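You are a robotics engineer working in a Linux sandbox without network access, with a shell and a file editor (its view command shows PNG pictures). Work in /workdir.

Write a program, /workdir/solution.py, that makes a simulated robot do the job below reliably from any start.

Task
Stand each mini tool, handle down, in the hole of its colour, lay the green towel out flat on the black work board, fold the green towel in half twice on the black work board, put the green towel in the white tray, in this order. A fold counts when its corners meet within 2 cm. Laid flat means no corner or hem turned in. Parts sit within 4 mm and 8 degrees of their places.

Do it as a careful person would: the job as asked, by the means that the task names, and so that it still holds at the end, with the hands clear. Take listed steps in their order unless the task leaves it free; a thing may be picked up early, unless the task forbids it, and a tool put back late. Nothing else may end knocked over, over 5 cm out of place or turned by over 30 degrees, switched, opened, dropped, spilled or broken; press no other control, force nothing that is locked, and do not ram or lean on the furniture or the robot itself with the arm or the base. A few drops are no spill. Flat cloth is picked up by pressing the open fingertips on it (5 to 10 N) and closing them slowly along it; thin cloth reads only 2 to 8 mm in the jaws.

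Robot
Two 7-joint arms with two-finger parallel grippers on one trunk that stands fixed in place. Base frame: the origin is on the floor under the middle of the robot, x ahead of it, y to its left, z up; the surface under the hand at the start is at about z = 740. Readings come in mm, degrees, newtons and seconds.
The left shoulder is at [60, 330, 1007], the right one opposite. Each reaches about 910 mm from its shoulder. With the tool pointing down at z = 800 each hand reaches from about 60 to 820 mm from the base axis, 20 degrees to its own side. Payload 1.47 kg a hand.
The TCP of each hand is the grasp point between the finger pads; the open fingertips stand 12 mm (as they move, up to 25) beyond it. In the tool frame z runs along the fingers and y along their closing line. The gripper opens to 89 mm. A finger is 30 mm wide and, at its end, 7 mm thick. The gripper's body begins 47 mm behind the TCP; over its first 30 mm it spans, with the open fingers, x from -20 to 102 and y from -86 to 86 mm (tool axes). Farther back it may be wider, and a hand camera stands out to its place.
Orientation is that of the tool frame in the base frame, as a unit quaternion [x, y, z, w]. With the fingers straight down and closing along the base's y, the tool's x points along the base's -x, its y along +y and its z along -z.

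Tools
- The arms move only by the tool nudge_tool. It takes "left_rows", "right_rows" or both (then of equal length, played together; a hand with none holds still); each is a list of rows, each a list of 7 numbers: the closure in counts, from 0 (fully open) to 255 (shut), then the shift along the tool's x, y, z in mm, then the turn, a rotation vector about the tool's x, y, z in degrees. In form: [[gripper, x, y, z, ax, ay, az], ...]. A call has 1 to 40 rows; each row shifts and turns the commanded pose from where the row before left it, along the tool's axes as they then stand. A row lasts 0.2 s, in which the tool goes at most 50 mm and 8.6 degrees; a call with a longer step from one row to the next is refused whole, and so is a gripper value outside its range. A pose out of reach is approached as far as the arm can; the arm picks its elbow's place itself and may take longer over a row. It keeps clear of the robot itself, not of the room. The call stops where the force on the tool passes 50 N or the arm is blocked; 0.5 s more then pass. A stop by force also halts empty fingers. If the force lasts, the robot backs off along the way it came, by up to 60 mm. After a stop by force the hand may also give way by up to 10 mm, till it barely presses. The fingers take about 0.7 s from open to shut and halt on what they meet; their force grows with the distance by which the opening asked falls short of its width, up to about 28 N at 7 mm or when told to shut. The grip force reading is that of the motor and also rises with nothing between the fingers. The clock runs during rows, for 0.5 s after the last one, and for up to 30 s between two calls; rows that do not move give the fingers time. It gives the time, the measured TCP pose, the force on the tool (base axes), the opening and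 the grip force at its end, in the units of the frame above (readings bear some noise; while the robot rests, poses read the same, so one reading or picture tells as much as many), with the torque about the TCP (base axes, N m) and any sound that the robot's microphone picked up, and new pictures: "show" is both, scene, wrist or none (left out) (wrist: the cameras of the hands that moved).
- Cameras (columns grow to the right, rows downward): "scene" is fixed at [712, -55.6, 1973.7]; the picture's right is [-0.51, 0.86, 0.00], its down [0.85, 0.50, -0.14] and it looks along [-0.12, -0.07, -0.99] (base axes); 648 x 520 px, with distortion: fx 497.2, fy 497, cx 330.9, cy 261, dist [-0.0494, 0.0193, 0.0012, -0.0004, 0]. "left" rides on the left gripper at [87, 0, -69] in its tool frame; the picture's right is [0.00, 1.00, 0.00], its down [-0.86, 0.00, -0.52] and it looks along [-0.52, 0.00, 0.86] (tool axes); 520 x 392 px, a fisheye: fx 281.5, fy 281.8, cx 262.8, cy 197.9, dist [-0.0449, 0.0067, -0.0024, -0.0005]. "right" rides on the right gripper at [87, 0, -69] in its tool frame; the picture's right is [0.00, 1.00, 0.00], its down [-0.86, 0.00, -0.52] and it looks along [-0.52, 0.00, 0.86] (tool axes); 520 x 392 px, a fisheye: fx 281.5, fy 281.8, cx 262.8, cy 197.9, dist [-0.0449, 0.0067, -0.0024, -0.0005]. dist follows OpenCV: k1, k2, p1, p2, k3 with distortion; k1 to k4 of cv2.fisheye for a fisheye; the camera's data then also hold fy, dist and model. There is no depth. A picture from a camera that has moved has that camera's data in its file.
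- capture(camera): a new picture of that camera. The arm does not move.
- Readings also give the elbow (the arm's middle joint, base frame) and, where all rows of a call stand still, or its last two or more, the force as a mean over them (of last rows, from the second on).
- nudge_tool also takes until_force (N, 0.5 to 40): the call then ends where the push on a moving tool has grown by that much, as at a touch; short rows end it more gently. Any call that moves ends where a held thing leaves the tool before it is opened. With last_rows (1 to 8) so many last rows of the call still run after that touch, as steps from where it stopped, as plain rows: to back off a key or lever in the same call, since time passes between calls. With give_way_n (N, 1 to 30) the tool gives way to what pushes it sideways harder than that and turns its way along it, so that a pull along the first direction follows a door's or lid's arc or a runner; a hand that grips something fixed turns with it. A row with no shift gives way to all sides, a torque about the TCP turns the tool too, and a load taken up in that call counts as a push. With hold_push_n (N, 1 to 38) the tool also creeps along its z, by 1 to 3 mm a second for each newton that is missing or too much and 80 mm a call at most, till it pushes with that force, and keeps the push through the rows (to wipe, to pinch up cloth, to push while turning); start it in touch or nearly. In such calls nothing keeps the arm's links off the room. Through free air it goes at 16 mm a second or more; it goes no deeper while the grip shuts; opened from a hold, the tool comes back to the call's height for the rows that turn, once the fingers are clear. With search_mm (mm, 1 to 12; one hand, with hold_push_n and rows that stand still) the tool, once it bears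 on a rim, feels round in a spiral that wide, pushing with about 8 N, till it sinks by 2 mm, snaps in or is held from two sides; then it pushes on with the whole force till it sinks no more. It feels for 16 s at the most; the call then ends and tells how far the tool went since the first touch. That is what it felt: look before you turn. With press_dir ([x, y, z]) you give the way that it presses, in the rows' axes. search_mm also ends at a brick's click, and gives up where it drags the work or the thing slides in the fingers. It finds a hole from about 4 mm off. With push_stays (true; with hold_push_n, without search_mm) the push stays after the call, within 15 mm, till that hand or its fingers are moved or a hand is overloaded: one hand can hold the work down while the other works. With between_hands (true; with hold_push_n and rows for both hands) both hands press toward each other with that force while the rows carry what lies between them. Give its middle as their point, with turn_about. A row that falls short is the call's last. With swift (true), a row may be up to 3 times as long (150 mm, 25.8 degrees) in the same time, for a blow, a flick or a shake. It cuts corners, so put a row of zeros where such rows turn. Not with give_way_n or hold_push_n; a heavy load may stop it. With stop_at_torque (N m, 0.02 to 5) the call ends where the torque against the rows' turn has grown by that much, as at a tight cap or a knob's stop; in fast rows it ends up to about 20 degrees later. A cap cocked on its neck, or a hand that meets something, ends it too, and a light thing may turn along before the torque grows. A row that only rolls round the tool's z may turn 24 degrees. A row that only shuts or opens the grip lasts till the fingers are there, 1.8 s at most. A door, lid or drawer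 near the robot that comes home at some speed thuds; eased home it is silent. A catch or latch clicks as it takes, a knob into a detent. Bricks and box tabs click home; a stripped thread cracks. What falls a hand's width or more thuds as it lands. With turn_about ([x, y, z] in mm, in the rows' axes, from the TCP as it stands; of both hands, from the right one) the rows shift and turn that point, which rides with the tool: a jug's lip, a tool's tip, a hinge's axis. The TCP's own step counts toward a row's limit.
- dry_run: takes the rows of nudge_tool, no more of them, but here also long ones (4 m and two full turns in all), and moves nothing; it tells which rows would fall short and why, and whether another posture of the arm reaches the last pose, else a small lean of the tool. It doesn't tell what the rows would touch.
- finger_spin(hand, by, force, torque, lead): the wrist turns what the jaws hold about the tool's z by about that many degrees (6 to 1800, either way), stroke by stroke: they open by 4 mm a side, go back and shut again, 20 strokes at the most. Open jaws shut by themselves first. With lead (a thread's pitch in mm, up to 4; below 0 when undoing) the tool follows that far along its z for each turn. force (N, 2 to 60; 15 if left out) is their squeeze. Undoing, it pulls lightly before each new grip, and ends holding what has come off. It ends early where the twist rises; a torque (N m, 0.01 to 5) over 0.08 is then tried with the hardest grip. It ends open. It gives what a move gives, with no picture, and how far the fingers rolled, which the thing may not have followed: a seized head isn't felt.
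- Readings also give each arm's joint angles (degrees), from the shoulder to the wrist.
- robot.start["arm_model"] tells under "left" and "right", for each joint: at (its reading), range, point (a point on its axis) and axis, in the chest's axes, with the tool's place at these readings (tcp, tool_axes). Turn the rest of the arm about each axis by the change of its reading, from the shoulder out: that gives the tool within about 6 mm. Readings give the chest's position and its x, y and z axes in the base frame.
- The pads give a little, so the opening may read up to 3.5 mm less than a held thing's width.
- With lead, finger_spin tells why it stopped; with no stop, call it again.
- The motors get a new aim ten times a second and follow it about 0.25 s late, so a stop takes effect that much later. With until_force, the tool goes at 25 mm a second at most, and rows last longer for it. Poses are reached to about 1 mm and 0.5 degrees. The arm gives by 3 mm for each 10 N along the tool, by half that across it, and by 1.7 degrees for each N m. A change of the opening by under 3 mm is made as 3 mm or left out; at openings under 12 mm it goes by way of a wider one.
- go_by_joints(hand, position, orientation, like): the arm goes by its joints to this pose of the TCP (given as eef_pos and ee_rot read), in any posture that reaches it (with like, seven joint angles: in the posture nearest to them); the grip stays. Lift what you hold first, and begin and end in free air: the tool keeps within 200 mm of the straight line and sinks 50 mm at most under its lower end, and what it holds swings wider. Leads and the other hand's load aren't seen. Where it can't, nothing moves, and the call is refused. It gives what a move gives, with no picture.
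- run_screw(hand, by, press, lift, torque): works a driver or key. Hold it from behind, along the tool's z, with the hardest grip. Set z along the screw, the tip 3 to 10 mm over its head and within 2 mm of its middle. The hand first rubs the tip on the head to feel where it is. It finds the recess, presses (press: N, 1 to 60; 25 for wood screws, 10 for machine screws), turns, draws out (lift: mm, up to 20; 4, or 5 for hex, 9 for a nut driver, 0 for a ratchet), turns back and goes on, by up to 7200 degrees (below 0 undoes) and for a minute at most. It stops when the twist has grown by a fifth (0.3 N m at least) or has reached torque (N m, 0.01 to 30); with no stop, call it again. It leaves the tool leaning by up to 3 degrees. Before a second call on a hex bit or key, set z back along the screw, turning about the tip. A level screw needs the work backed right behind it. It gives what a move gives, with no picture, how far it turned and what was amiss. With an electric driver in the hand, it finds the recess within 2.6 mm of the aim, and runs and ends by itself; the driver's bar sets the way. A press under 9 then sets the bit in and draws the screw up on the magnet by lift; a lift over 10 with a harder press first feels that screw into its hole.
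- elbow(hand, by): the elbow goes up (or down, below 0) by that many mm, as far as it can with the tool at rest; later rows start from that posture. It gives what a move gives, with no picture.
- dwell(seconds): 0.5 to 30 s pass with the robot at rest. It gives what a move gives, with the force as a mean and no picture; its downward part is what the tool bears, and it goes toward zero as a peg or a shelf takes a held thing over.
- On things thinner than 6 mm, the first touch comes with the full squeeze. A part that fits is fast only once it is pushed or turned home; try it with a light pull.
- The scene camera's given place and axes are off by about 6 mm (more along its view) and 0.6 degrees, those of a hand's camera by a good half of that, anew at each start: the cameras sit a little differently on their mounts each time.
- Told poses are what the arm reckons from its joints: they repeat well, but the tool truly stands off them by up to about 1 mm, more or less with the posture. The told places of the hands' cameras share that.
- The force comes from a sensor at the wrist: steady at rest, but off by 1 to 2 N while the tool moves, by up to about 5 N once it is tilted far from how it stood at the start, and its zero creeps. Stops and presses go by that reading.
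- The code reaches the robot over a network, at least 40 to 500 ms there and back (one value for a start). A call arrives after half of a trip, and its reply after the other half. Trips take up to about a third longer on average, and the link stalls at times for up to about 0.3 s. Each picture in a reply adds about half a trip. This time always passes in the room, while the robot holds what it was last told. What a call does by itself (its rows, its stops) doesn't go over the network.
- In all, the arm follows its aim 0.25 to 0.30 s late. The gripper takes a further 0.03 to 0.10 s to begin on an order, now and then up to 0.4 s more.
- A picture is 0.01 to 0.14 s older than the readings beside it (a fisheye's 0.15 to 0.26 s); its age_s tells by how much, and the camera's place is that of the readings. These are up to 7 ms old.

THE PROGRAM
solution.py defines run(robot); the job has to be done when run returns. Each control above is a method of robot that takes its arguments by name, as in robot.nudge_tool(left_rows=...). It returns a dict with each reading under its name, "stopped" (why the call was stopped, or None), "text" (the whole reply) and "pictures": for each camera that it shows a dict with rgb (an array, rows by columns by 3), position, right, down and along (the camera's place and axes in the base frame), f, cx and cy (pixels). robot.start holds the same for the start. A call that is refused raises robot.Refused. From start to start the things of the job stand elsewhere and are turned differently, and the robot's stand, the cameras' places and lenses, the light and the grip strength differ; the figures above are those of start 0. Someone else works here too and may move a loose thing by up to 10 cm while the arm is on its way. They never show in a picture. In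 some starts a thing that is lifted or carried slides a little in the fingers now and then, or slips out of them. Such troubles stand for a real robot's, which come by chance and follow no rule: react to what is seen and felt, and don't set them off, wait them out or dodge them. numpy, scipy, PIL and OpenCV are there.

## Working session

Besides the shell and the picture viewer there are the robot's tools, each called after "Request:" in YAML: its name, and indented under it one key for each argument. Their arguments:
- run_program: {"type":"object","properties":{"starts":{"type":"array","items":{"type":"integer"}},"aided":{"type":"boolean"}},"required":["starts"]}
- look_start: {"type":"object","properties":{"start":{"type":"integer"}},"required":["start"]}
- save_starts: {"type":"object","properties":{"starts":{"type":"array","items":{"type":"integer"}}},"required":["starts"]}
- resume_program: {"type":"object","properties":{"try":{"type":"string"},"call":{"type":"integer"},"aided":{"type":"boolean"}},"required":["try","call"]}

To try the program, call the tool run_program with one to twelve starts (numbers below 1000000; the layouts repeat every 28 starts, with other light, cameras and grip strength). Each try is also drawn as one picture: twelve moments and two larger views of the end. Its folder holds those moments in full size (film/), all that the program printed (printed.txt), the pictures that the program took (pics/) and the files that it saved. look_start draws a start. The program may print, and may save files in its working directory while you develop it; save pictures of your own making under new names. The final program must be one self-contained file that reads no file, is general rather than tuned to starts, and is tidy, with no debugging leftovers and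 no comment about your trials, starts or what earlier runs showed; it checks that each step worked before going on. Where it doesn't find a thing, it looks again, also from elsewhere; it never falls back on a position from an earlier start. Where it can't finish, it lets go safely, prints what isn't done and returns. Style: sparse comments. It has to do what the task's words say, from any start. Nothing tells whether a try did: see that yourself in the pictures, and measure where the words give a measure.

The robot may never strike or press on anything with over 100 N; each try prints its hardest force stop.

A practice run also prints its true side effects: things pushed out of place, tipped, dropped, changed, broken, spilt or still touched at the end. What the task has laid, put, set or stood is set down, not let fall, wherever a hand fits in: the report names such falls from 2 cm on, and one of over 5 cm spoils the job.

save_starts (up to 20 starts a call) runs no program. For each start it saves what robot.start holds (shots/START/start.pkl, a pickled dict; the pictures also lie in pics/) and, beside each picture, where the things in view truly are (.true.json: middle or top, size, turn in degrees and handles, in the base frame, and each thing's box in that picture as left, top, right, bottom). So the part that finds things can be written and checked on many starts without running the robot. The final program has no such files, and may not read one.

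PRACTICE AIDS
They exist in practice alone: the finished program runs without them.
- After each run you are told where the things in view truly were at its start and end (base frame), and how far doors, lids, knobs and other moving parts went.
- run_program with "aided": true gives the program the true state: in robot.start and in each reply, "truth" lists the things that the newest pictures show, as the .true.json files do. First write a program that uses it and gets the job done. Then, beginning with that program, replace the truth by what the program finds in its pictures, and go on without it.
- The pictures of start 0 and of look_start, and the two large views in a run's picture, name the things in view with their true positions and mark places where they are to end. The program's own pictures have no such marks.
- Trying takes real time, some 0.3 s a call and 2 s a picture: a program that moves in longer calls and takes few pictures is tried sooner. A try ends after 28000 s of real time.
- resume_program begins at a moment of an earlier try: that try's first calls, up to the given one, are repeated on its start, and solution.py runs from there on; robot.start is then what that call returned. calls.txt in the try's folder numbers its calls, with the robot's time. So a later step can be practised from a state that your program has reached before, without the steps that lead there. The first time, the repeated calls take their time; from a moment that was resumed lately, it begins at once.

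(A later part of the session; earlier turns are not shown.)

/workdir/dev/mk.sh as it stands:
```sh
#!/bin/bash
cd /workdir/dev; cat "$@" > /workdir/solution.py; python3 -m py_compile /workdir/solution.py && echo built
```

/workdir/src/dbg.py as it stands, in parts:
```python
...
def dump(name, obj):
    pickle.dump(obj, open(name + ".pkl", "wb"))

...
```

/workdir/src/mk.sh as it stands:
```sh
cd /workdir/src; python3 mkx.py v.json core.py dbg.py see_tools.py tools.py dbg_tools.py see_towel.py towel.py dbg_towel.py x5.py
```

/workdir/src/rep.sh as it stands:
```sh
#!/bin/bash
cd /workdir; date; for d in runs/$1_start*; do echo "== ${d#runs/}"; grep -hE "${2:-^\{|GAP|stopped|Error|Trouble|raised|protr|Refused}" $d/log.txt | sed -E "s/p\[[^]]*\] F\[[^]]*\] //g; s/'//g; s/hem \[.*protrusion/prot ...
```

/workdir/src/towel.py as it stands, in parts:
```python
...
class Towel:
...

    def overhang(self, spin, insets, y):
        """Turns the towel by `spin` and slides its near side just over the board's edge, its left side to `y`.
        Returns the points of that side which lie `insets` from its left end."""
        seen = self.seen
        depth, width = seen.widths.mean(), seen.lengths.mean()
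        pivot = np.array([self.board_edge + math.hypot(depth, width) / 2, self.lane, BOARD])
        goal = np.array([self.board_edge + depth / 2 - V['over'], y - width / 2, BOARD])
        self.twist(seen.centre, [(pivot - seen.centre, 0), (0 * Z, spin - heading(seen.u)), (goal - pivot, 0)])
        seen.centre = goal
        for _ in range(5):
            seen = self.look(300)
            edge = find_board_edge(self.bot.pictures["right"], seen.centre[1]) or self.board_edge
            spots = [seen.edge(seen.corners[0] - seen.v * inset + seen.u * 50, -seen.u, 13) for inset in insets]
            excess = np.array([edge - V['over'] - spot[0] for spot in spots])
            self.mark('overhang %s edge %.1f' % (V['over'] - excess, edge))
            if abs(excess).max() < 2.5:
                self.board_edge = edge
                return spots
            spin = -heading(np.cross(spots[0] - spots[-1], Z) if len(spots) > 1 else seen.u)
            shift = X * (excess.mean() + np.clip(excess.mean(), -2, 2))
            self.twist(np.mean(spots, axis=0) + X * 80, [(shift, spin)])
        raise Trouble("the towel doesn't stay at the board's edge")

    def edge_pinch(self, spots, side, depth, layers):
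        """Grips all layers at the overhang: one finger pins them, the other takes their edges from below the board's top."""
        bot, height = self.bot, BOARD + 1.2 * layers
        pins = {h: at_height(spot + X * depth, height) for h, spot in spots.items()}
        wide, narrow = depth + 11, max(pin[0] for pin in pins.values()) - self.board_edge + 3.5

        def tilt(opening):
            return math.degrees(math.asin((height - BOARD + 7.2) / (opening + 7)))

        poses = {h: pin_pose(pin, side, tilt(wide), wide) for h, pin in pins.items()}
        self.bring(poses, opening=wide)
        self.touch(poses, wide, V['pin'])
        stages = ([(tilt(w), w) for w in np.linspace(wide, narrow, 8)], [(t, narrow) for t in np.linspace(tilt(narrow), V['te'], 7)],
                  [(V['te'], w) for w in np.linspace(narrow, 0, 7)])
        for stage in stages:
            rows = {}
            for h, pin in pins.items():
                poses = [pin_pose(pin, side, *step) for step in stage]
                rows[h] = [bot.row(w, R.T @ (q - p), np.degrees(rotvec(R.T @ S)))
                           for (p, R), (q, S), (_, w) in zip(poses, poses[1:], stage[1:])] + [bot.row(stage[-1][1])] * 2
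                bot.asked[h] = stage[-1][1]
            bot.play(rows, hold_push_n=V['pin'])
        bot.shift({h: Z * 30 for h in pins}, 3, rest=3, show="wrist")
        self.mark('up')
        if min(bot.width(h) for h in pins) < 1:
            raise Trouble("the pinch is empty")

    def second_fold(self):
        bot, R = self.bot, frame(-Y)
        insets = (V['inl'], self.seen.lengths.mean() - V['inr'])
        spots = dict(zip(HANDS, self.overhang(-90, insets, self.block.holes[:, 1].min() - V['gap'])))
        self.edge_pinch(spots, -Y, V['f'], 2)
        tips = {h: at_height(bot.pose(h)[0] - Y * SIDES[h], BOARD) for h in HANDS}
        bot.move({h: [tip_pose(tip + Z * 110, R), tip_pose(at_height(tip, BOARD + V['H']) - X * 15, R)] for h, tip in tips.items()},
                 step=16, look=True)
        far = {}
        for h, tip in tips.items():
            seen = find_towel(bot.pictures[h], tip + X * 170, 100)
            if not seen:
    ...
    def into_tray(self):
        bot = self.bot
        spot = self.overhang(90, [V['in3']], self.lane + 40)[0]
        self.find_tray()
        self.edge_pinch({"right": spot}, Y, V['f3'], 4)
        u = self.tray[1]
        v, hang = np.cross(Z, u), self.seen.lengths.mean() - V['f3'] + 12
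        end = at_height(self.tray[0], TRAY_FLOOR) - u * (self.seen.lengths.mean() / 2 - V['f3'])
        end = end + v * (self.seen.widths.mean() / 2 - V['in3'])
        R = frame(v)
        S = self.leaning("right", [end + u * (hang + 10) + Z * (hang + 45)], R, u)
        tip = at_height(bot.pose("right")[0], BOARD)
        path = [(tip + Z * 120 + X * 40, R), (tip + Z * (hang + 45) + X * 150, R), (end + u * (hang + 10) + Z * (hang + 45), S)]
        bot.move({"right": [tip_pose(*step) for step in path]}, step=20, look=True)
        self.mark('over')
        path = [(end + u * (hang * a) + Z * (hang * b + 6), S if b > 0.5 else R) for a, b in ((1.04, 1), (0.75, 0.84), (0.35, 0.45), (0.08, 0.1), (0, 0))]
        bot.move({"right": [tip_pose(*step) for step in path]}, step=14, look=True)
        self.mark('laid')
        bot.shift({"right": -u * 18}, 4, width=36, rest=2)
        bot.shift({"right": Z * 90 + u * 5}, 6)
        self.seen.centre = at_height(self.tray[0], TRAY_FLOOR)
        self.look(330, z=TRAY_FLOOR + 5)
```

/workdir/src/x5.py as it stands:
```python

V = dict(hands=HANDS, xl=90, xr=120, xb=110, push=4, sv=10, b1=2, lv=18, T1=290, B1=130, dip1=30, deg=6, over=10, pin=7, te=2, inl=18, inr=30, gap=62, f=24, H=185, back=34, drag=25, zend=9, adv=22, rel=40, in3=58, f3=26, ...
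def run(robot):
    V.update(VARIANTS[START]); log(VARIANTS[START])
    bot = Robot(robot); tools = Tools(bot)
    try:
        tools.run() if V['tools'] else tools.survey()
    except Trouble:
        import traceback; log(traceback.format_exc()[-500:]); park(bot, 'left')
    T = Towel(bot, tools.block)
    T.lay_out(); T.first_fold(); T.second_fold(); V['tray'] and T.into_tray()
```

View /workdir/tmp/s.png

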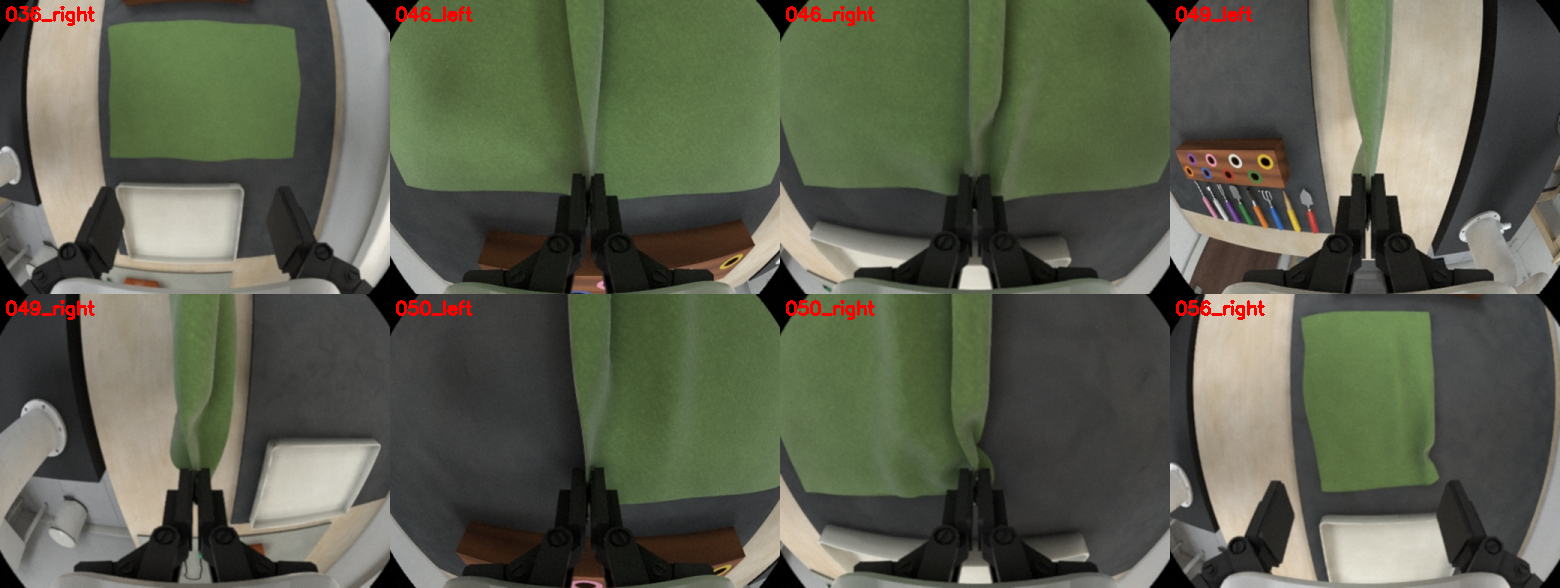

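```bash
cd /workdir/src; nproc; python3 - <<'E'
import re,json
s=open('towel.py').read()
s=s.replace("def overhang(self, spin, insets, y):","def overhang(self, spin, insets, y, over):")
a=s.index("def overhang"); b=s.index("def edge_pinch")
s=s[:a]+s[a:b].replace("V['over']","over")+s[b:]
s=s.replace("self.block.holes[:, 1].min() - V['gap'])))","self.block.holes[:, 1].min() - V['gap'], V['over'])))")
s=s.replace("self.lane + 40)[0]","self.lane + 40, V['over3'])[0]")
open('towel.py','w').write(s)
s=open('x5.py').read()
s=s.replace("f=24, H=185, back=34","over3=16, f=34, H=185, back=38")
open('x5.py','w').write(s)
starts=[112,113,114,115,116,117,118,122,124,125,127,128]
b1=[-3,-1,0,2]*3
o3=[14,14,14,14,18,18,18,18,22,22,22,22]
f3=[30,37,30,37,37,32,37,32,37,44,44,37]
in3=[58,40,40,58,58,58,40,40,40,58,40,58]
ov=[10,10,13,13]*3
json.dump({s:dict(b1=b,over3=o,f3=f,in3=i,over=v) for s,b,o,f,i,v in zip(starts,b1,o3,f3,in3,ov)},open('v.json','w'))
E
sh mk.sh
```

```text
2
built [112, 113, 114, 115, 116, 117, 118, 122, 124, 125, 127, 128]
```

Request:
run_program:
  starts: [112,113,114,115,116,117,118,122,124,125,127,128]
  aided: true

```text
start 112: the program ran to its end; ended at 245 s after 96 calls; force stops 0; side effects: none; picture: runs/034_start112/film.png
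truly, at the start (base frame, mm): mini trowel middle [485.0, 230.0, 756.0], turned 179.0 degrees; mini dibber middle [529.0, 234.0, 756.0], turned 179.0 degrees; mini rake middle [573.0, 232.0, 758.0], turned 179.0 degrees; mini brush middle [617.0, 236.0, 756.0], turned 178.0 degrees; mini spade middle [661.0, 234.0, 756.0], turned 179.0 degrees; mini lifter middle [705.0, 233.0, 756.0], turned 179.0 degrees; mini tamper middle [749.0, 238.0, 756.0], turned 179.0 degrees; mini pick middle [793.0, 232.0, 756.0], turned 180.0 degrees; green towel middle [662.0, -113.0, 750.0], its own corners [[427.0, 11.0, 748.0], [468.0, -287.0, 752.0], [887.0, -232.0, 750.0], [846.0, 65.0, 750.0]], 100% lying open; black work board top [725.0, -135.0, 749.0], turned -90.0 degrees; tray top [625.0, -460.0, 753.0], turned -90.0 degrees; white tray middle [625.0, -460.0, 764.0], turned -90.0 degrees; black work board middle [725.0, -135.0, 744.0], turned -90.0 degrees
truly, at the end (base frame, mm): mini trowel middle [485.0, 230.0, 756.0], turned 179.0 degrees; mini dibber middle [529.0, 234.0, 756.0], turned 179.0 degrees; mini rake middle [573.0, 232.0, 758.0], turned 179.0 degrees; mini brush middle [617.0, 236.0, 756.0], turned 178.0 degrees; mini spade middle [661.0, 234.0, 756.0], turned 179.0 degrees; mini lifter middle [705.0, 233.0, 756.0], turned 179.0 degrees; mini tamper middle [749.0, 238.0, 756.0], turned 179.0 degrees; mini pick middle [793.0, 232.0, 756.0], turned 180.0 degrees; green towel middle [630.0, -459.0, 758.0], its own corners [[532.0, -387.0, 755.0], [536.0, -370.0, 754.0], [535.0, -393.0, 763.0], [533.0, -395.0, 754.0]], 28% lying open; black work board top [725.0, -135.0, 749.0], turned -90.0 degrees; tray top [625.0, -460.0, 753.0], turned -90.0 degrees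; white tray middle [625.0, -460.0, 764.0], turned -90.0 degrees; tool block middle [640.0, 93.0, 769.0], turned 0.0 degrees; planted trough middle [495.0, -810.0, 790.0], turned -90.0 degrees; tube end middle [377.0, -719.0, 755.0], turned 37.0 degrees; tube end middle [333.0, -719.0, 755.0], turned 48.0 degrees

start 113: the program ran to its end; ended at 222 s after 86 calls; force stops 0; side effects: none; picture: runs/034_start113/film.png
truly, at the start (base frame, mm): mini trowel middle [485.0, 230.0, 756.0], turned 179.0 degrees; mini dibber middle [529.0, 234.0, 756.0], turned 179.0 degrees; mini rake middle [573.0, 232.0, 758.0], turned 179.0 degrees; mini brush middle [617.0, 236.0, 756.0], turned 178.0 degrees; mini spade middle [661.0, 234.0, 756.0], turned 179.0 degrees; mini lifter middle [705.0, 233.0, 756.0], turned 179.0 degrees; mini tamper middle [749.0, 238.0, 756.0], turned 179.0 degrees; mini pick middle [793.0, 232.0, 756.0], turned 180.0 degrees; green towel middle [725.0, -178.0, 750.0], its own corners [[512.0, -18.0, 750.0], [506.0, -318.0, 752.0], [929.0, -331.0, 750.0], [934.0, -31.0, 750.0]], 100% lying open; black work board top [725.0, -135.0, 749.0], turned -90.0 degrees; tray top [625.0, -460.0, 753.0], turned -90.0 degrees
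truly, at the end (base frame, mm): mini trowel middle [485.0, 230.0, 756.0], turned 179.0 degrees; mini dibber middle [529.0, 234.0, 756.0], turned 179.0 degrees; mini rake middle [573.0, 232.0, 758.0], turned 179.0 degrees; mini brush middle [617.0, 236.0, 756.0], turned 178.0 degrees; mini spade middle [661.0, 234.0, 756.0], turned 179.0 degrees; mini lifter middle [705.0, 233.0, 756.0], turned 179.0 degrees; mini tamper middle [749.0, 238.0, 756.0], turned 179.0 degrees; mini pick middle [793.0, 232.0, 756.0], turned 180.0 degrees; green towel middle [685.0, -369.0, 776.0], its own corners [[596.0, -308.0, 750.0], [601.0, -319.0, 750.0], [531.0, -425.0, 761.0], [605.0, -385.0, 755.0]], 28% lying open; black work board top [725.0, -135.0, 749.0], turned -90.0 degrees; tray top [625.0, -460.0, 753.0], turned -90.0 degrees; white tray middle [625.0, -460.0, 764.0], turned -90.0 degrees; tool block middle [640.0, 93.0, 769.0], turned 0.0 degrees; black work board middle [725.0, -135.0, 744.0], turned -90.0 degrees
truly, parts that move: light switch rocker turns from -7 (shut) to 7 (open) degrees: 7 at the start, 7 to 7 on the way, 7 at the end

start 114: the program ran to its end; ended at 267 s after 97 calls; force stops 0; side effects: none; picture: runs/034_start114/film.png
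truly, at the start (base frame, mm): mini trowel middle [485.0, 230.0, 756.0], turned 179.0 degrees; mini dibber middle [529.0, 234.0, 756.0], turned 179.0 degrees; mini rake middle [573.0, 232.0, 758.0], turned 179.0 degrees; mini brush middle [617.0, 236.0, 756.0], turned 178.0 degrees; mini spade middle [661.0, 234.0, 756.0], turned 179.0 degrees; mini lifter middle [705.0, 233.0, 756.0], turned 179.0 degrees; mini tamper middle [749.0, 238.0, 756.0], turned 179.0 degrees; mini pick middle [793.0, 232.0, 756.0], turned 180.0 degrees; green towel middle [699.0, -161.0, 750.0], its own corners [[466.0, -32.0, 750.0], [502.0, -329.0, 752.0], [922.0, -284.0, 750.0], [886.0, 14.0, 750.0]], 100% lying open; black work board top [725.0, -135.0, 749.0], turned -90.0 degrees; tray top [625.0, -460.0, 753.0], turned -90.0 degrees; tool block middle [640.0, 93.0, 769.0], turned 0.0 degrees; black work board middle [725.0, -135.0, 744.0], turned -90.0 degrees
truly, at the end (base frame, mm): mini trowel middle [485.0, 230.0, 756.0], turned 179.0 degrees; mini dibber middle [529.0, 234.0, 756.0], turned 179.0 degrees; mini rake middle [573.0, 232.0, 758.0], turned 179.0 degrees; mini brush middle [617.0, 236.0, 756.0], turned 178.0 degrees; mini spade middle [661.0, 234.0, 756.0], turned 179.0 degrees; mini lifter middle [705.0, 233.0, 756.0], turned 179.0 degrees; mini tamper middle [749.0, 238.0, 756.0], turned 179.0 degrees; mini pick middle [793.0, 232.0, 756.0], turned 180.0 degrees; green towel middle [629.0, -459.0, 759.0], its own corners [[534.0, -388.0, 755.0], [530.0, -383.0, 760.0], [532.0, -396.0, 766.0], [545.0, -409.0, 754.0]], 28% lying open; black work board top [725.0, -135.0, 749.0], turned -90.0 degrees; tray top [625.0, -460.0, 753.0], turned -90.0 degrees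; white tray middle [625.0, -460.0, 764.0], turned -90.0 degrees; tool block middle [640.0, 93.0, 769.0], turned 0.0 degrees; planted trough middle [495.0, -810.0, 790.0], turned -90.0 degrees; tube end middle [333.0, -719.0, 755.0], turned 48.0 degrees
truly, parts that move: light switch rocker turns from -7 (shut) to 7 (open) degrees: 7 at the start, 7 to 7 on the way, 7 at the end

start 115: the program ran to its end; ended at 295 s after 110 calls; force stops 0; side effects: none; picture: runs/034_start115/film.png
truly, at the start (base frame, mm): mini trowel middle [485.0, 180.0, 756.0], turned 179.0 degrees; mini dibber middle [529.0, 184.0, 756.0], turned 179.0 degrees; mini rake middle [573.0, 182.0, 758.0], turned 179.0 degrees; mini brush middle [617.0, 186.0, 756.0], turned 178.0 degrees; mini spade middle [661.0, 184.0, 756.0], turned 179.0 degrees; mini lifter middle [705.0, 183.0, 756.0], turned 179.0 degrees; mini tamper middle [749.0, 188.0, 756.0], turned 179.0 degrees; mini pick middle [793.0, 182.0, 756.0], turned 180.0 degrees; green towel middle [652.0, -182.0, 750.0], its own corners [[407.0, -82.0, 741.0], [476.0, -373.0, 752.0], [888.0, -279.0, 750.0], [818.0, 13.0, 750.0]], 100% lying open; black work board top [725.0, -185.0, 749.0], turned -90.0 degrees; tray top [625.0, -510.0, 753.0], turned -90.0 degrees; tool block middle [640.0, 43.0, 769.0], turned 0.0 degrees; black work board middle [725.0, -185.0, 744.0], turned -90.0 degrees
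truly, at the end (base frame, mm): mini trowel middle [485.0, 180.0, 756.0], turned 179.0 degrees; mini dibber middle [529.0, 184.0, 756.0], turned 179.0 degrees; mini rake middle [573.0, 182.0, 758.0], turned 179.0 degrees; mini brush middle [617.0, 186.0, 756.0], turned 178.0 degrees; mini spade middle [661.0, 184.0, 756.0], turned 179.0 degrees; mini lifter middle [705.0, 183.0, 756.0], turned 179.0 degrees; mini tamper middle [749.0, 188.0, 756.0], turned 179.0 degrees; mini pick middle [793.0, 182.0, 756.0], turned 180.0 degrees; green towel middle [621.0, -511.0, 757.0], its own corners [[518.0, -435.0, 754.0], [524.0, -431.0, 758.0], [527.0, -443.0, 759.0], [530.0, -439.0, 754.0]], 27% lying open; black work board top [725.0, -185.0, 749.0], turned -90.0 degrees; tray top [625.0, -510.0, 753.0], turned -90.0 degrees; white tray middle [625.0, -510.0, 764.0], turned -90.0 degrees; tool block middle [640.0, 43.0, 769.0], turned 0.0 degrees; planted trough middle [495.0, -860.0, 790.0], turned -90.0 degrees; tube end middle [377.0, -769.0, 755.0], turned 37.0 degrees; tube end middle [333.0, -769.0, 755.0], turned 48.0 degrees

start 116: the program ran to its end; ended at 265 s after 96 calls; force stops 0; side effects: none; picture: runs/034_start116/film.png
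truly, at the start (base frame, mm): mini trowel middle [485.0, 230.0, 756.0], turned 179.0 degrees; mini dibber middle [529.0, 234.0, 756.0], turned 179.0 degrees; mini rake middle [573.0, 232.0, 758.0], turned 179.0 degrees; mini brush middle [617.0, 236.0, 756.0], turned 178.0 degrees; mini spade middle [661.0, 234.0, 756.0], turned 179.0 degrees; mini lifter middle [705.0, 233.0, 756.0], turned 179.0 degrees; mini tamper middle [749.0, 238.0, 756.0], turned 179.0 degrees; mini pick middle [793.0, 232.0, 756.0], turned 180.0 degrees; green towel middle [628.0, -124.0, 749.0], its own corners [[402.0, 14.0, 741.0], [425.0, -285.0, 743.0], [846.0, -256.0, 750.0], [822.0, 44.0, 750.0]], 100% lying open; black work board top [725.0, -135.0, 749.0], turned -90.0 degrees; tray top [625.0, -460.0, 753.0], turned -90.0 degrees; tool block middle [640.0, 93.0, 769.0], turned 0.0 degrees
truly, at the end (base frame, mm): mini trowel middle [485.0, 230.0, 756.0], turned 179.0 degrees; mini dibber middle [529.0, 234.0, 756.0], turned 179.0 degrees; mini rake middle [573.0, 232.0, 758.0], turned 179.0 degrees; mini brush middle [617.0, 236.0, 756.0], turned 178.0 degrees; mini spade middle [661.0, 234.0, 756.0], turned 179.0 degrees; mini lifter middle [705.0, 233.0, 756.0], turned 179.0 degrees; mini tamper middle [749.0, 238.0, 756.0], turned 179.0 degrees; mini pick middle [793.0, 232.0, 756.0], turned 180.0 degrees; green towel middle [634.0, -464.0, 764.0], its own corners [[525.0, -399.0, 754.0], [522.0, -376.0, 754.0], [525.0, -397.0, 758.0], [664.0, -462.0, 754.0]], 27% lying open; black work board top [725.0, -135.0, 749.0], turned -90.0 degrees; tray top [625.0, -460.0, 753.0], turned -90.0 degrees; white tray middle [625.0, -460.0, 764.0], turned -90.0 degrees; tool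 block middle [640.0, 93.0, 769.0], turned 0.0 degrees; planted trough middle [495.0, -810.0, 790.0], turned -90.0 degrees; tube end middle [377.0, -719.0, 755.0], turned 37.0 degrees; tube end middle [333.0, -719.0, 755.0], turned 48.0 degrees
truly, parts that move: light switch rocker turns from -7 (shut) to 7 (open) degrees: 7 at the start, 7 to 7 on the way, 7 at the end

start 117: the program ran to its end; ended at 248 s after 96 calls; force stops 0; side effects: none; picture: runs/034_start117/film.png
truly, at the start (base frame, mm): mini trowel middle [485.0, 330.0, 756.0], turned 179.0 degrees; mini dibber middle [529.0, 334.0, 756.0], turned 179.0 degrees; mini rake middle [573.0, 332.0, 758.0], turned 179.0 degrees; mini brush middle [617.0, 336.0, 756.0], turned 178.0 degrees; mini spade middle [661.0, 333.0, 756.0], turned 179.0 degrees; mini lifter middle [705.0, 333.0, 756.0], turned 179.0 degrees; mini tamper middle [749.0, 337.0, 756.0], turned 179.0 degrees; mini pick middle [793.0, 332.0, 756.0], turned 180.0 degrees; green towel middle [641.0, -12.0, 750.0], its own corners [[419.0, 132.0, 741.0], [433.0, -167.0, 751.0], [855.0, -150.0, 750.0], [839.0, 150.0, 750.0]], 100% lying open; black work board top [725.0, -35.0, 749.0], turned -90.0 degrees; tray top [625.0, -360.0, 753.0], turned -90.0 degrees; white tray middle [625.0, -360.0, 764.0], turned -90.0 degrees; black work board middle [725.0, -35.0, 744.0], turned -90.0 degrees
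truly, at the end (base frame, mm): mini trowel middle [485.0, 330.0, 756.0], turned 179.0 degrees; mini dibber middle [529.0, 334.0, 756.0], turned 179.0 degrees; mini rake middle [573.0, 332.0, 758.0], turned 179.0 degrees; mini brush middle [617.0, 336.0, 756.0], turned 178.0 degrees; mini spade middle [661.0, 333.0, 756.0], turned 179.0 degrees; mini lifter middle [705.0, 333.0, 756.0], turned 179.0 degrees; mini tamper middle [749.0, 337.0, 756.0], turned 179.0 degrees; mini pick middle [793.0, 332.0, 756.0], turned 180.0 degrees; green towel middle [624.0, -363.0, 757.0], its own corners [[530.0, -285.0, 756.0], [520.0, -287.0, 756.0], [524.0, -299.0, 759.0], [535.0, -289.0, 754.0]], 27% lying open; black work board top [725.0, -35.0, 749.0], turned -90.0 degrees; tray top [625.0, -360.0, 753.0], turned -90.0 degrees; white tray middle [625.0, -360.0, 764.0], turned -90.0 degrees; tool block middle [640.0, 193.0, 769.0], turned 0.0 degrees; planted trough middle [495.0, -710.0, 790.0], turned -90.0 degrees; tube end middle [377.0, -619.0, 755.0], turned 37.0 degrees; tube end middle [333.0, -619.0, 755.0], turned 48.0 degrees
truly, parts that move: light switch rocker turns from -7 (shut) to 7 (open) degrees: 7 at the start, 7 to 7 on the way, 7 at the end

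start 118: the program ran to its end; ended at 12 s after 4 calls; force stops 0; side effects: none; picture: runs/034_start118/film.png
truly, at the start (base frame, mm): mini trowel middle [485.0, 230.0, 756.0], turned 179.0 degrees; mini dibber middle [529.0, 234.0, 756.0], turned 179.0 degrees; mini rake middle [573.0, 232.0, 758.0], turned 179.0 degrees; mini brush middle [617.0, 236.0, 756.0], turned 178.0 degrees; mini spade middle [661.0, 234.0, 756.0], turned 179.0 degrees; mini lifter middle [705.0, 233.0, 756.0], turned 179.0 degrees; mini tamper middle [749.0, 238.0, 756.0], turned 179.0 degrees; mini pick middle [793.0, 232.0, 756.0], turned 180.0 degrees; green towel middle [669.0, -176.0, 750.0], its own corners [[460.0, -11.0, 750.0], [447.0, -311.0, 752.0], [869.0, -333.0, 750.0], [882.0, -33.0, 750.0]], 100% lying open; black work board top [725.0, -135.0, 749.0], turned -90.0 degrees; tray top [625.0, -460.0, 753.0], turned -90.0 degrees
truly, at the end (base frame, mm): mini trowel middle [485.0, 230.0, 756.0], turned 179.0 degrees; mini dibber middle [529.0, 234.0, 756.0], turned 179.0 degrees; mini rake middle [573.0, 232.0, 758.0], turned 179.0 degrees; mini brush middle [617.0, 236.0, 756.0], turned 178.0 degrees; mini spade middle [661.0, 234.0, 756.0], turned 179.0 degrees; mini lifter middle [705.0, 233.0, 756.0], turned 179.0 degrees; mini tamper middle [749.0, 238.0, 756.0], turned 179.0 degrees; mini pick middle [793.0, 232.0, 756.0], turned 180.0 degrees; green towel middle [669.0, -176.0, 750.0], its own corners [[460.0, -11.0, 750.0], [447.0, -311.0, 752.0], [869.0, -333.0, 750.0], [882.0, -33.0, 750.0]], 100% lying open; black work board top [725.0, -135.0, 749.0], turned -90.0 degrees; tray top [625.0, -460.0, 753.0], turned -90.0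 degrees
truly, parts that move: light switch rocker turns from -7 (shut) to 7 (open) degrees: 7 at the start, 7 to 7 on the way, 7 at the end

start 122: the program ran to its end; ended at 240 s after 95 calls; force stops 0; side effects: none; picture: runs/034_start122/film.png
truly, at the start (base frame, mm): mini trowel middle [485.0, 230.0, 756.0], turned 179.0 degrees; mini dibber middle [529.0, 234.0, 756.0], turned 179.0 degrees; mini rake middle [573.0, 232.0, 758.0], turned 179.0 degrees; mini brush middle [617.0, 236.0, 756.0], turned 178.0 degrees; mini spade middle [661.0, 234.0, 756.0], turned 179.0 degrees; mini lifter middle [705.0, 233.0, 756.0], turned 179.0 degrees; mini tamper middle [749.0, 238.0, 756.0], turned 179.0 degrees; mini pick middle [793.0, 232.0, 756.0], turned 180.0 degrees; green towel middle [663.0, -121.0, 750.0], its own corners [[440.0, 25.0, 750.0], [454.0, -275.0, 752.0], [876.0, -260.0, 750.0], [863.0, 40.0, 750.0]], 100% lying open; black work board top [725.0, -135.0, 749.0], turned -90.0 degrees; tray top [625.0, -460.0, 753.0], turned -90.0 degrees; white tray middle [625.0, -460.0, 764.0], turned -90.0 degrees; black work board middle [725.0, -135.0, 744.0], turned -90.0 degrees; tool block middle [640.0, 93.0, 769.0], turned 0.0 degrees
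truly, at the end (base frame, mm): mini trowel middle [485.0, 230.0, 756.0], turned 179.0 degrees; mini dibber middle [529.0, 234.0, 756.0], turned 179.0 degrees; mini rake middle [573.0, 232.0, 758.0], turned 179.0 degrees; mini brush middle [617.0, 236.0, 756.0], turned 178.0 degrees; mini spade middle [661.0, 234.0, 756.0], turned 179.0 degrees; mini lifter middle [705.0, 233.0, 756.0], turned 179.0 degrees; mini tamper middle [749.0, 238.0, 756.0], turned 179.0 degrees; mini pick middle [793.0, 232.0, 756.0], turned 180.0 degrees; green towel middle [630.0, -459.0, 757.0], its own corners [[532.0, -392.0, 756.0], [531.0, -372.0, 754.0], [532.0, -394.0, 759.0], [535.0, -398.0, 754.0]], 28% lying open; black work board top [725.0, -135.0, 749.0], turned -90.0 degrees; tray top [625.0, -460.0, 753.0], turned -90.0 degrees; white tray middle [625.0, -460.0, 764.0], turned -90.0 degrees; tool block middle [640.0, 93.0, 769.0], turned 0.0 degrees; planted trough middle [495.0, -810.0, 790.0], turned -90.0 degrees; tube end middle [377.0, -719.0, 755.0], turned 37.0 degrees; tube end middle [333.0, -719.0, 755.0], turned 48.0 degrees
truly, parts that move: light switch rocker turns from -7 (shut) to 7 (open) degrees: 7 at the start, 7 to 7 on the way, 7 at the end

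start 124: the program ran to its end; ended at 248 s after 102 calls; force stops 0; side effects: none; picture: runs/034_start124/film.png
truly, at the start (base frame, mm): mini trowel middle [485.0, 130.0, 756.0], turned 179.0 degrees; mini dibber middle [529.0, 134.0, 756.0], turned 179.0 degrees; mini rake middle [573.0, 132.0, 758.0], turned 179.0 degrees; mini brush middle [617.0, 136.0, 756.0], turned 178.0 degrees; mini spade middle [661.0, 134.0, 756.0], turned 179.0 degrees; mini lifter middle [705.0, 133.0, 756.0], turned 179.0 degrees; mini tamper middle [749.0, 138.0, 756.0], turned 179.0 degrees; mini pick middle [793.0, 132.0, 756.0], turned 180.0 degrees; green towel middle [725.0, -255.0, 750.0], its own corners [[531.0, -73.0, 750.0], [492.0, -370.0, 752.0], [911.0, -429.0, 750.0], [949.0, -132.0, 750.0]], 100% lying open; black work board top [725.0, -235.0, 749.0], turned -90.0 degrees; tray top [625.0, -560.0, 753.0], turned -90.0 degrees; tool block middle [640.0, -7.0, 769.0], turned 0.0 degrees
truly, at the end (base frame, mm): mini trowel middle [485.0, 130.0, 756.0], turned 179.0 degrees; mini dibber middle [529.0, 134.0, 756.0], turned 179.0 degrees; mini rake middle [573.0, 132.0, 758.0], turned 179.0 degrees; mini brush middle [617.0, 136.0, 756.0], turned 178.0 degrees; mini spade middle [661.0, 134.0, 756.0], turned 179.0 degrees; mini lifter middle [705.0, 133.0, 756.0], turned 179.0 degrees; mini tamper middle [749.0, 138.0, 756.0], turned 179.0 degrees; mini pick middle [793.0, 132.0, 756.0], turned 180.0 degrees; green towel middle [629.0, -554.0, 758.0], its own corners [[525.0, -489.0, 754.0], [528.0, -482.0, 762.0], [535.0, -555.0, 766.0], [543.0, -490.0, 754.0]], 27% lying open; black work board top [725.0, -235.0, 749.0], turned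 -90.0 degrees; tray top [625.0, -560.0, 753.0], turned -90.0 degrees; white tray middle [625.0, -560.0, 764.0], turned -90.0 degrees; tool block middle [640.0, -7.0, 769.0], turned 0.0 degrees; planted trough middle [495.0, -910.0, 790.0], turned -90.0 degrees; tube end middle [377.0, -819.0, 755.0], turned 37.0 degrees; tube end middle [333.0, -819.0, 755.0], turned 48.0 degrees
truly, parts that move: light switch rocker turns from -7 (shut) to 7 (open) degrees: 7 at the start, 7 to 7 on the way, 7 at the end

start 125: the program ran to its end; ended at 257 s after 96 calls; force stops 0; side effects: none; picture: runs/034_start125/film.png
truly, at the start (base frame, mm): mini trowel middle [485.0, 230.0, 756.0], turned 179.0 degrees; mini dibber middle [529.0, 234.0, 756.0], turned 179.0 degrees; mini rake middle [573.0, 232.0, 758.0], turned 179.0 degrees; mini brush middle [617.0, 236.0, 756.0], turned 178.0 degrees; mini spade middle [661.0, 234.0, 756.0], turned 179.0 degrees; mini lifter middle [705.0, 233.0, 756.0], turned 179.0 degrees; mini tamper middle [749.0, 238.0, 756.0], turned 179.0 degrees; mini pick middle [793.0, 232.0, 756.0], turned 180.0 degrees; green towel middle [654.0, -160.0, 750.0], its own corners [[422.0, -30.0, 744.0], [456.0, -328.0, 752.0], [876.0, -284.0, 750.0], [842.0, 14.0, 750.0]], 100% lying open; black work board top [725.0, -135.0, 749.0], turned -90.0 degrees; tray top [625.0, -460.0, 753.0], turned -90.0 degrees; tool block middle [640.0, 93.0, 769.0], turned 0.0 degrees; black work board middle [725.0, -135.0, 744.0], turned -90.0 degrees
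truly, at the end (base frame, mm): mini trowel middle [485.0, 230.0, 756.0], turned 179.0 degrees; mini dibber middle [529.0, 234.0, 756.0], turned 179.0 degrees; mini rake middle [573.0, 232.0, 758.0], turned 179.0 degrees; mini brush middle [617.0, 236.0, 756.0], turned 178.0 degrees; mini spade middle [661.0, 234.0, 756.0], turned 179.0 degrees; mini lifter middle [705.0, 233.0, 756.0], turned 179.0 degrees; mini tamper middle [749.0, 238.0, 756.0], turned 179.0 degrees; mini pick middle [793.0, 232.0, 756.0], turned 180.0 degrees; green towel middle [630.0, -460.0, 758.0], its own corners [[538.0, -375.0, 754.0], [527.0, -385.0, 756.0], [528.0, -400.0, 758.0], [540.0, -391.0, 754.0]], 28% lying open; black work board top [725.0, -135.0, 749.0], turned -90.0 degrees; tray top [625.0, -460.0, 753.0], turned -90.0 degrees; white tray middle [625.0, -460.0, 764.0], turned -90.0 degrees; tool block middle [640.0, 93.0, 769.0], turned 0.0 degrees; planted trough middle [495.0, -810.0, 790.0], turned -90.0 degrees; tube end middle [377.0, -719.0, 755.0], turned 37.0 degrees; tube end middle [333.0, -719.0, 755.0], turned 48.0 degrees

start 127: the program ran to its end; ended at 152 s after 52 calls; force stops 0; side effects: none; picture: runs/034_start127/film.png
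truly, at the start (base frame, mm): mini trowel middle [485.0, 180.0, 756.0], turned 179.0 degrees; mini dibber middle [529.0, 184.0, 756.0], turned 179.0 degrees; mini rake middle [573.0, 182.0, 758.0], turned 179.0 degrees; mini brush middle [617.0, 186.0, 756.0], turned 178.0 degrees; mini spade middle [661.0, 184.0, 756.0], turned 179.0 degrees; mini lifter middle [705.0, 183.0, 756.0], turned 179.0 degrees; mini tamper middle [749.0, 188.0, 756.0], turned 179.0 degrees; mini pick middle [793.0, 182.0, 756.0], turned 180.0 degrees; green towel middle [706.0, -193.0, 750.0], its own corners [[494.0, -31.0, 750.0], [486.0, -331.0, 752.0], [908.0, -348.0, 750.0], [917.0, -47.0, 750.0]], 100% lying open; black work board top [725.0, -185.0, 749.0], turned -90.0 degrees; tray top [625.0, -510.0, 753.0], turned -90.0 degrees
truly, at the end (base frame, mm): mini trowel middle [485.0, 180.0, 756.0], turned 179.0 degrees; mini dibber middle [529.0, 184.0, 756.0], turned 179.0 degrees; mini rake middle [573.0, 182.0, 758.0], turned 179.0 degrees; mini brush middle [617.0, 186.0, 756.0], turned 178.0 degrees; mini spade middle [661.0, 184.0, 756.0], turned 179.0 degrees; mini lifter middle [705.0, 183.0, 756.0], turned 179.0 degrees; mini tamper middle [749.0, 188.0, 756.0], turned 179.0 degrees; mini pick middle [793.0, 182.0, 756.0], turned 180.0 degrees; green towel middle [583.0, -142.0, 751.0], its own corners [[735.0, -32.0, 751.0], [436.0, -41.0, 754.0], [433.0, -48.0, 750.0], [732.0, -40.0, 750.0]], 54% lying open; black work board top [725.0, -185.0, 749.0], turned -90.0 degrees; tray top [625.0, -510.0, 753.0], turned -90.0 degrees; tool block middle [640.0, 43.0, 769.0], turned 0.0 degrees; black work board middle [725.0, -185.0, 744.0], turned -90.0 degrees; white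 tray middle [625.0, -510.0, 764.0], turned -90.0 degrees
truly, parts that move: light switch rocker turns from -7 (shut) to 7 (open) degrees: 7 at the start, 7 to 7 on the way, 7 at the end

start 128: the program ran to its end; ended at 258 s after 104 calls; force stops 0; side effects: none; picture: runs/034_start128/film.png
truly, at the start (base frame, mm): mini trowel middle [485.0, 130.0, 756.0], turned 179.0 degrees; mini dibber middle [529.0, 134.0, 756.0], turned 179.0 degrees; mini rake middle [573.0, 132.0, 758.0], turned 179.0 degrees; mini brush middle [617.0, 136.0, 756.0], turned 178.0 degrees; mini spade middle [661.0, 134.0, 756.0], turned 179.0 degrees; mini lifter middle [705.0, 133.0, 756.0], turned 179.0 degrees; mini tamper middle [749.0, 138.0, 756.0], turned 179.0 degrees; mini pick middle [793.0, 132.0, 756.0], turned 180.0 degrees; green towel middle [664.0, -220.0, 750.0], its own corners [[437.0, -80.0, 750.0], [459.0, -380.0, 752.0], [881.0, -353.0, 750.0], [859.0, -54.0, 750.0]], 100% lying open; black work board top [725.0, -235.0, 749.0], turned -90.0 degrees; tray top [625.0, -560.0, 753.0], turned -90.0 degrees; black work board middle [725.0, -235.0, 744.0], turned -90.0 degrees; white tray middle [625.0, -560.0, 764.0], turned -90.0 degrees
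truly, at the end (base frame, mm): mini trowel middle [485.0, 130.0, 756.0], turned 179.0 degrees; mini dibber middle [529.0, 134.0, 756.0], turned 179.0 degrees; mini rake middle [573.0, 132.0, 758.0], turned 179.0 degrees; mini brush middle [617.0, 136.0, 756.0], turned 178.0 degrees; mini spade middle [661.0, 134.0, 756.0], turned 179.0 degrees; mini lifter middle [705.0, 133.0, 756.0], turned 179.0 degrees; mini tamper middle [749.0, 138.0, 756.0], turned 179.0 degrees; mini pick middle [793.0, 132.0, 756.0], turned 180.0 degrees; green towel middle [628.0, -557.0, 758.0], its own corners [[534.0, -480.0, 755.0], [522.0, -486.0, 754.0], [525.0, -496.0, 757.0], [542.0, -490.0, 754.0]], 28% lying open; black work board top [725.0, -235.0, 749.0], turned -90.0 degrees; tray top [625.0, -560.0, 753.0], turned -90.0 degrees; white tray middle [625.0, -560.0, 764.0], turned -90.0 degrees; tool block middle [640.0, -7.0, 769.0], turned 0.0 degrees; planted trough middle [495.0, -910.0, 790.0], turned -90.0 degrees; tube end middle [377.0, -819.0, 755.0], turned 37.0 degrees; tube end middle [333.0, -819.0, 755.0], turned 48.0 degrees
truly, parts that move: light switch rocker turns from -7 (shut) to 7 (open) degrees: 7 at the start, 7 to 7 on the way, 7 at the end
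```

```bash
cd /workdir; sh src/rep.sh 034 '^\{|GAP|stopped|Error|Trouble|raised l|Refused|TEXT'
```

```text
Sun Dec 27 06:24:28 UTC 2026
== 034_start112
{b1: -3, over3: 14, f3: 30, in3: 58, over: 10, s: 0}; raised l w2.4 g28 | r w2.4 g28;GAP1 fold1 [4, -6] [5, -7]; raised l w2.4 g28 | r w3.1 g7;GAP2 MAX 24 rel [[8, 5, 2], [23, 7, 0], [1, 5, 7]] [164.6 158.4] [215.7 201.4]; raised l w40.1 g0 | r w4.4 g27;GAP3 MAX 25 rel [[-1, 8, 1], [3, 25, 0], [2, 2, 9]] [203.3 207.7] [160.9 151.6] t 244.5;
== 034_start113
{b1: -1, over3: 14, f3: 37, in3: 40, over: 10, s: 0}; raised l w2.5 g25 | r w2.5 g28;GAP1 fold1 [5, -2] [-9, -3]; raised l w2.5 g28 | r w2.9 g28;GAP2 MAX 34 rel [[2, 4, 1], [25, -7, 0], [-7, 6, 3]] [173.1 137.2] [213.9 197.9]; raised l w39.5 g0 | r w12.7 g27;GAP3 MAX 134 rel [[-9, 77, -5], [-4, 66, -5], [-74, -40, 6]] [176. 248.8] [151.3 123.9] t 221.7;
== 034_start114
{b1: 0, over3: 14, f3: 30, in3: 40, over: 13, s: 0}; raised l w2.3 g18 | r w2.3 g23;GAP1 fold1 [8, -2] [3, -2]; raised l w2.6 g23 | r w2.6 g23;GAP2 MAX 12 rel [[3, 8, 1], [7, 9, 3], [-3, 2, 5]] [153.8 140.3] [210.1 202.2]; raised l w39.9 g0 | r w5.0 g5;GAP3 MAX 30 rel [[-11, 21, 1], [-15, 26, 6], [-13, 13, 12]] [194.2 209.3] [149.7 149.2] t 267.1;
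== 034_start115
{b1: 2, over3: 14, f3: 37, in3: 58, over: 13, s: -50}; raised l w2.3 g28 | r w2.3 g24;GAP1 fold1 [10, -4] [5, -4]; raised l w2.3 g28 | r w2.9 g27;GAP2 MAX 16 rel [[4, 10, 1], [6, 3, 3], [-4, -4, 5]] [153.1 149.1] [215.4 215.2]; raised l w40.0 g0 | r w4.3 g17;GAP3 MAX 13 rel [[-12, 4, 0], [-6, 8, 4], [-3, -4, 5]] [206.3 208.1] [152.2 147.1] t 294.7;
== 034_start116
{b1: -3, over3: 18, f3: 37, in3: 58, over: 10, s: 0}; raised l w2.8 g7 | r w2.4 g21;GAP1 fold1 [7, -5] [3, -5]; raised l w2.4 g28 | r w2.8 g28;GAP2 MAX 28 rel [[5, 7, 1], [28, 5, 0], [10, 1, 7]] [163.8 158.2] [216.4 205.2]; raised l w40.4 g0 | r w15.6 g25;GAP3 MAX 166 rel [[-139, 63, 0], [-142, 86, 0], [-139, 65, 4]] [202.7 211.3] [115.8 164.5] t 265.2;
== 034_start117
{b1: -1, over3: 18, f3: 32, in3: 58, over: 10, s: 100}; raised l w2.6 g27 | r w2.6 g28;GAP1 fold1 [9, -4] [5, -4]; raised l w2.6 g28 | r w2.9 g27;GAP2 MAX 15 rel [[5, 10, 1], [0, 11, 3], [-10, 8, 5]] [154.9 150.1] [216.2 210.1]; raised l w40.0 g0 | r w4.5 g27;GAP3 MAX 15 rel [[-5, 4, 2], [-15, 2, 2], [-11, -10, 5]] [208.1 213.2] [143.1 147.9] t 247.9;
== 034_start118
{b1: 0, over3: 18, f3: 37, in3: 40, over: 13, s: 0}; raise Trouble("not all holes are in sight");<run_path>.Trouble: not all holes are in sight;AttributeError: NoneType object has no attribute centre;
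== 034_start122
{b1: 2, over3: 18, f3: 32, in3: 40, over: 13, s: 0}; raised l w2.4 g28 | r w2.4 g27;GAP1 fold1 [9, -4] [6, -3]; raised l w2.4 g28 | r w2.7 g28;GAP2 MAX 26 rel [[5, 9, 1], [23, 8, 0], [0, -3, 7]] [153.8 158.5] [213.3 200.6]; raised l w40.5 g0 | r w4.4 g28;GAP3 MAX 26 rel [[-3, 6, 2], [-4, 26, 0], [-3, 4, 5]] [199. 208.] [160.1 157. ] t 239.9;
== 034_start124
{b1: -3, over3: 22, f3: 37, in3: 40, over: 10, s: -100}; raised l w2.4 g23 | r w2.4 g23;GAP1 fold1 [13, -4] [3, -4]; raised l w2.7 g23 | r w3.2 g3;GAP2 MAX 74 rel [[4, 13, 1], [7, 15, 2], [-67, 11, 11]] [147.9 157.1] [212. 186.]; raised l w40.0 g0 | r w4.9 g23;GAP3 MAX 73 rel [[-18, 1, 0], [-15, 8, 8], [-8, -65, 12]] [188.4 210.1] [144.8 151.2] t 247.7;
== 034_start125
{b1: -1, over3: 22, f3: 44, in3: 58, over: 10, s: 0}; raised l w2.4 g28 | r w2.4 g27;GAP1 fold1 [9, -10] [12, -10]; raised l w2.4 g28 | r w2.9 g11;GAP2 MAX 21 rel [[13, 9, 1], [8, 10, 4], [-6, 1, 5]] [159. 148.1] [215.1 204.9]; raised l w40.0 g0 | r w4.0 g28;GAP3 MAX 27 rel [[-2, 16, 0], [-13, 6, 2], [-12, -9, 4]] [205. 210.1] [144. 147.] t 257.0;
== 034_start127
{b1: 0, over3: 22, f3: 44, in3: 40, over: 13, s: -50}; raised l w2.6 g28 | r w2.6 g25;GAP1 fold1 [9, -4] [7, -3]; raise Refused(got["refused"]);Refused: it found no way there; nothing moved;
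== 034_start128
{b1: 2, over3: 22, f3: 37, in3: 58, over: 13, s: -100}; raised l w2.4 g28 | r w2.4 g28;GAP1 fold1 [9, -4] [4, -3]; raised l w2.4 g28 | r w2.9 g28;GAP2 MAX 11 rel [[3, 9, 1], [10, 6, 2], [2, 2, 5]] [153.7 136.6] [212.8 201.3]; TEXT t 234.1 right hand out of reach, approached as far as the arm can: row 2 (row 2: the arm cant take that pose from this posture; short by 2.0 mm and 4.0 degrees); raised l w40.1 g0 | r w11.3 g28;GAP3 MAX 20 rel [[-8, 10, 1], [-20, 4, 0], [-17, -6, 3]] [204. 210.9] [137. 146.1] t 257.9;
```

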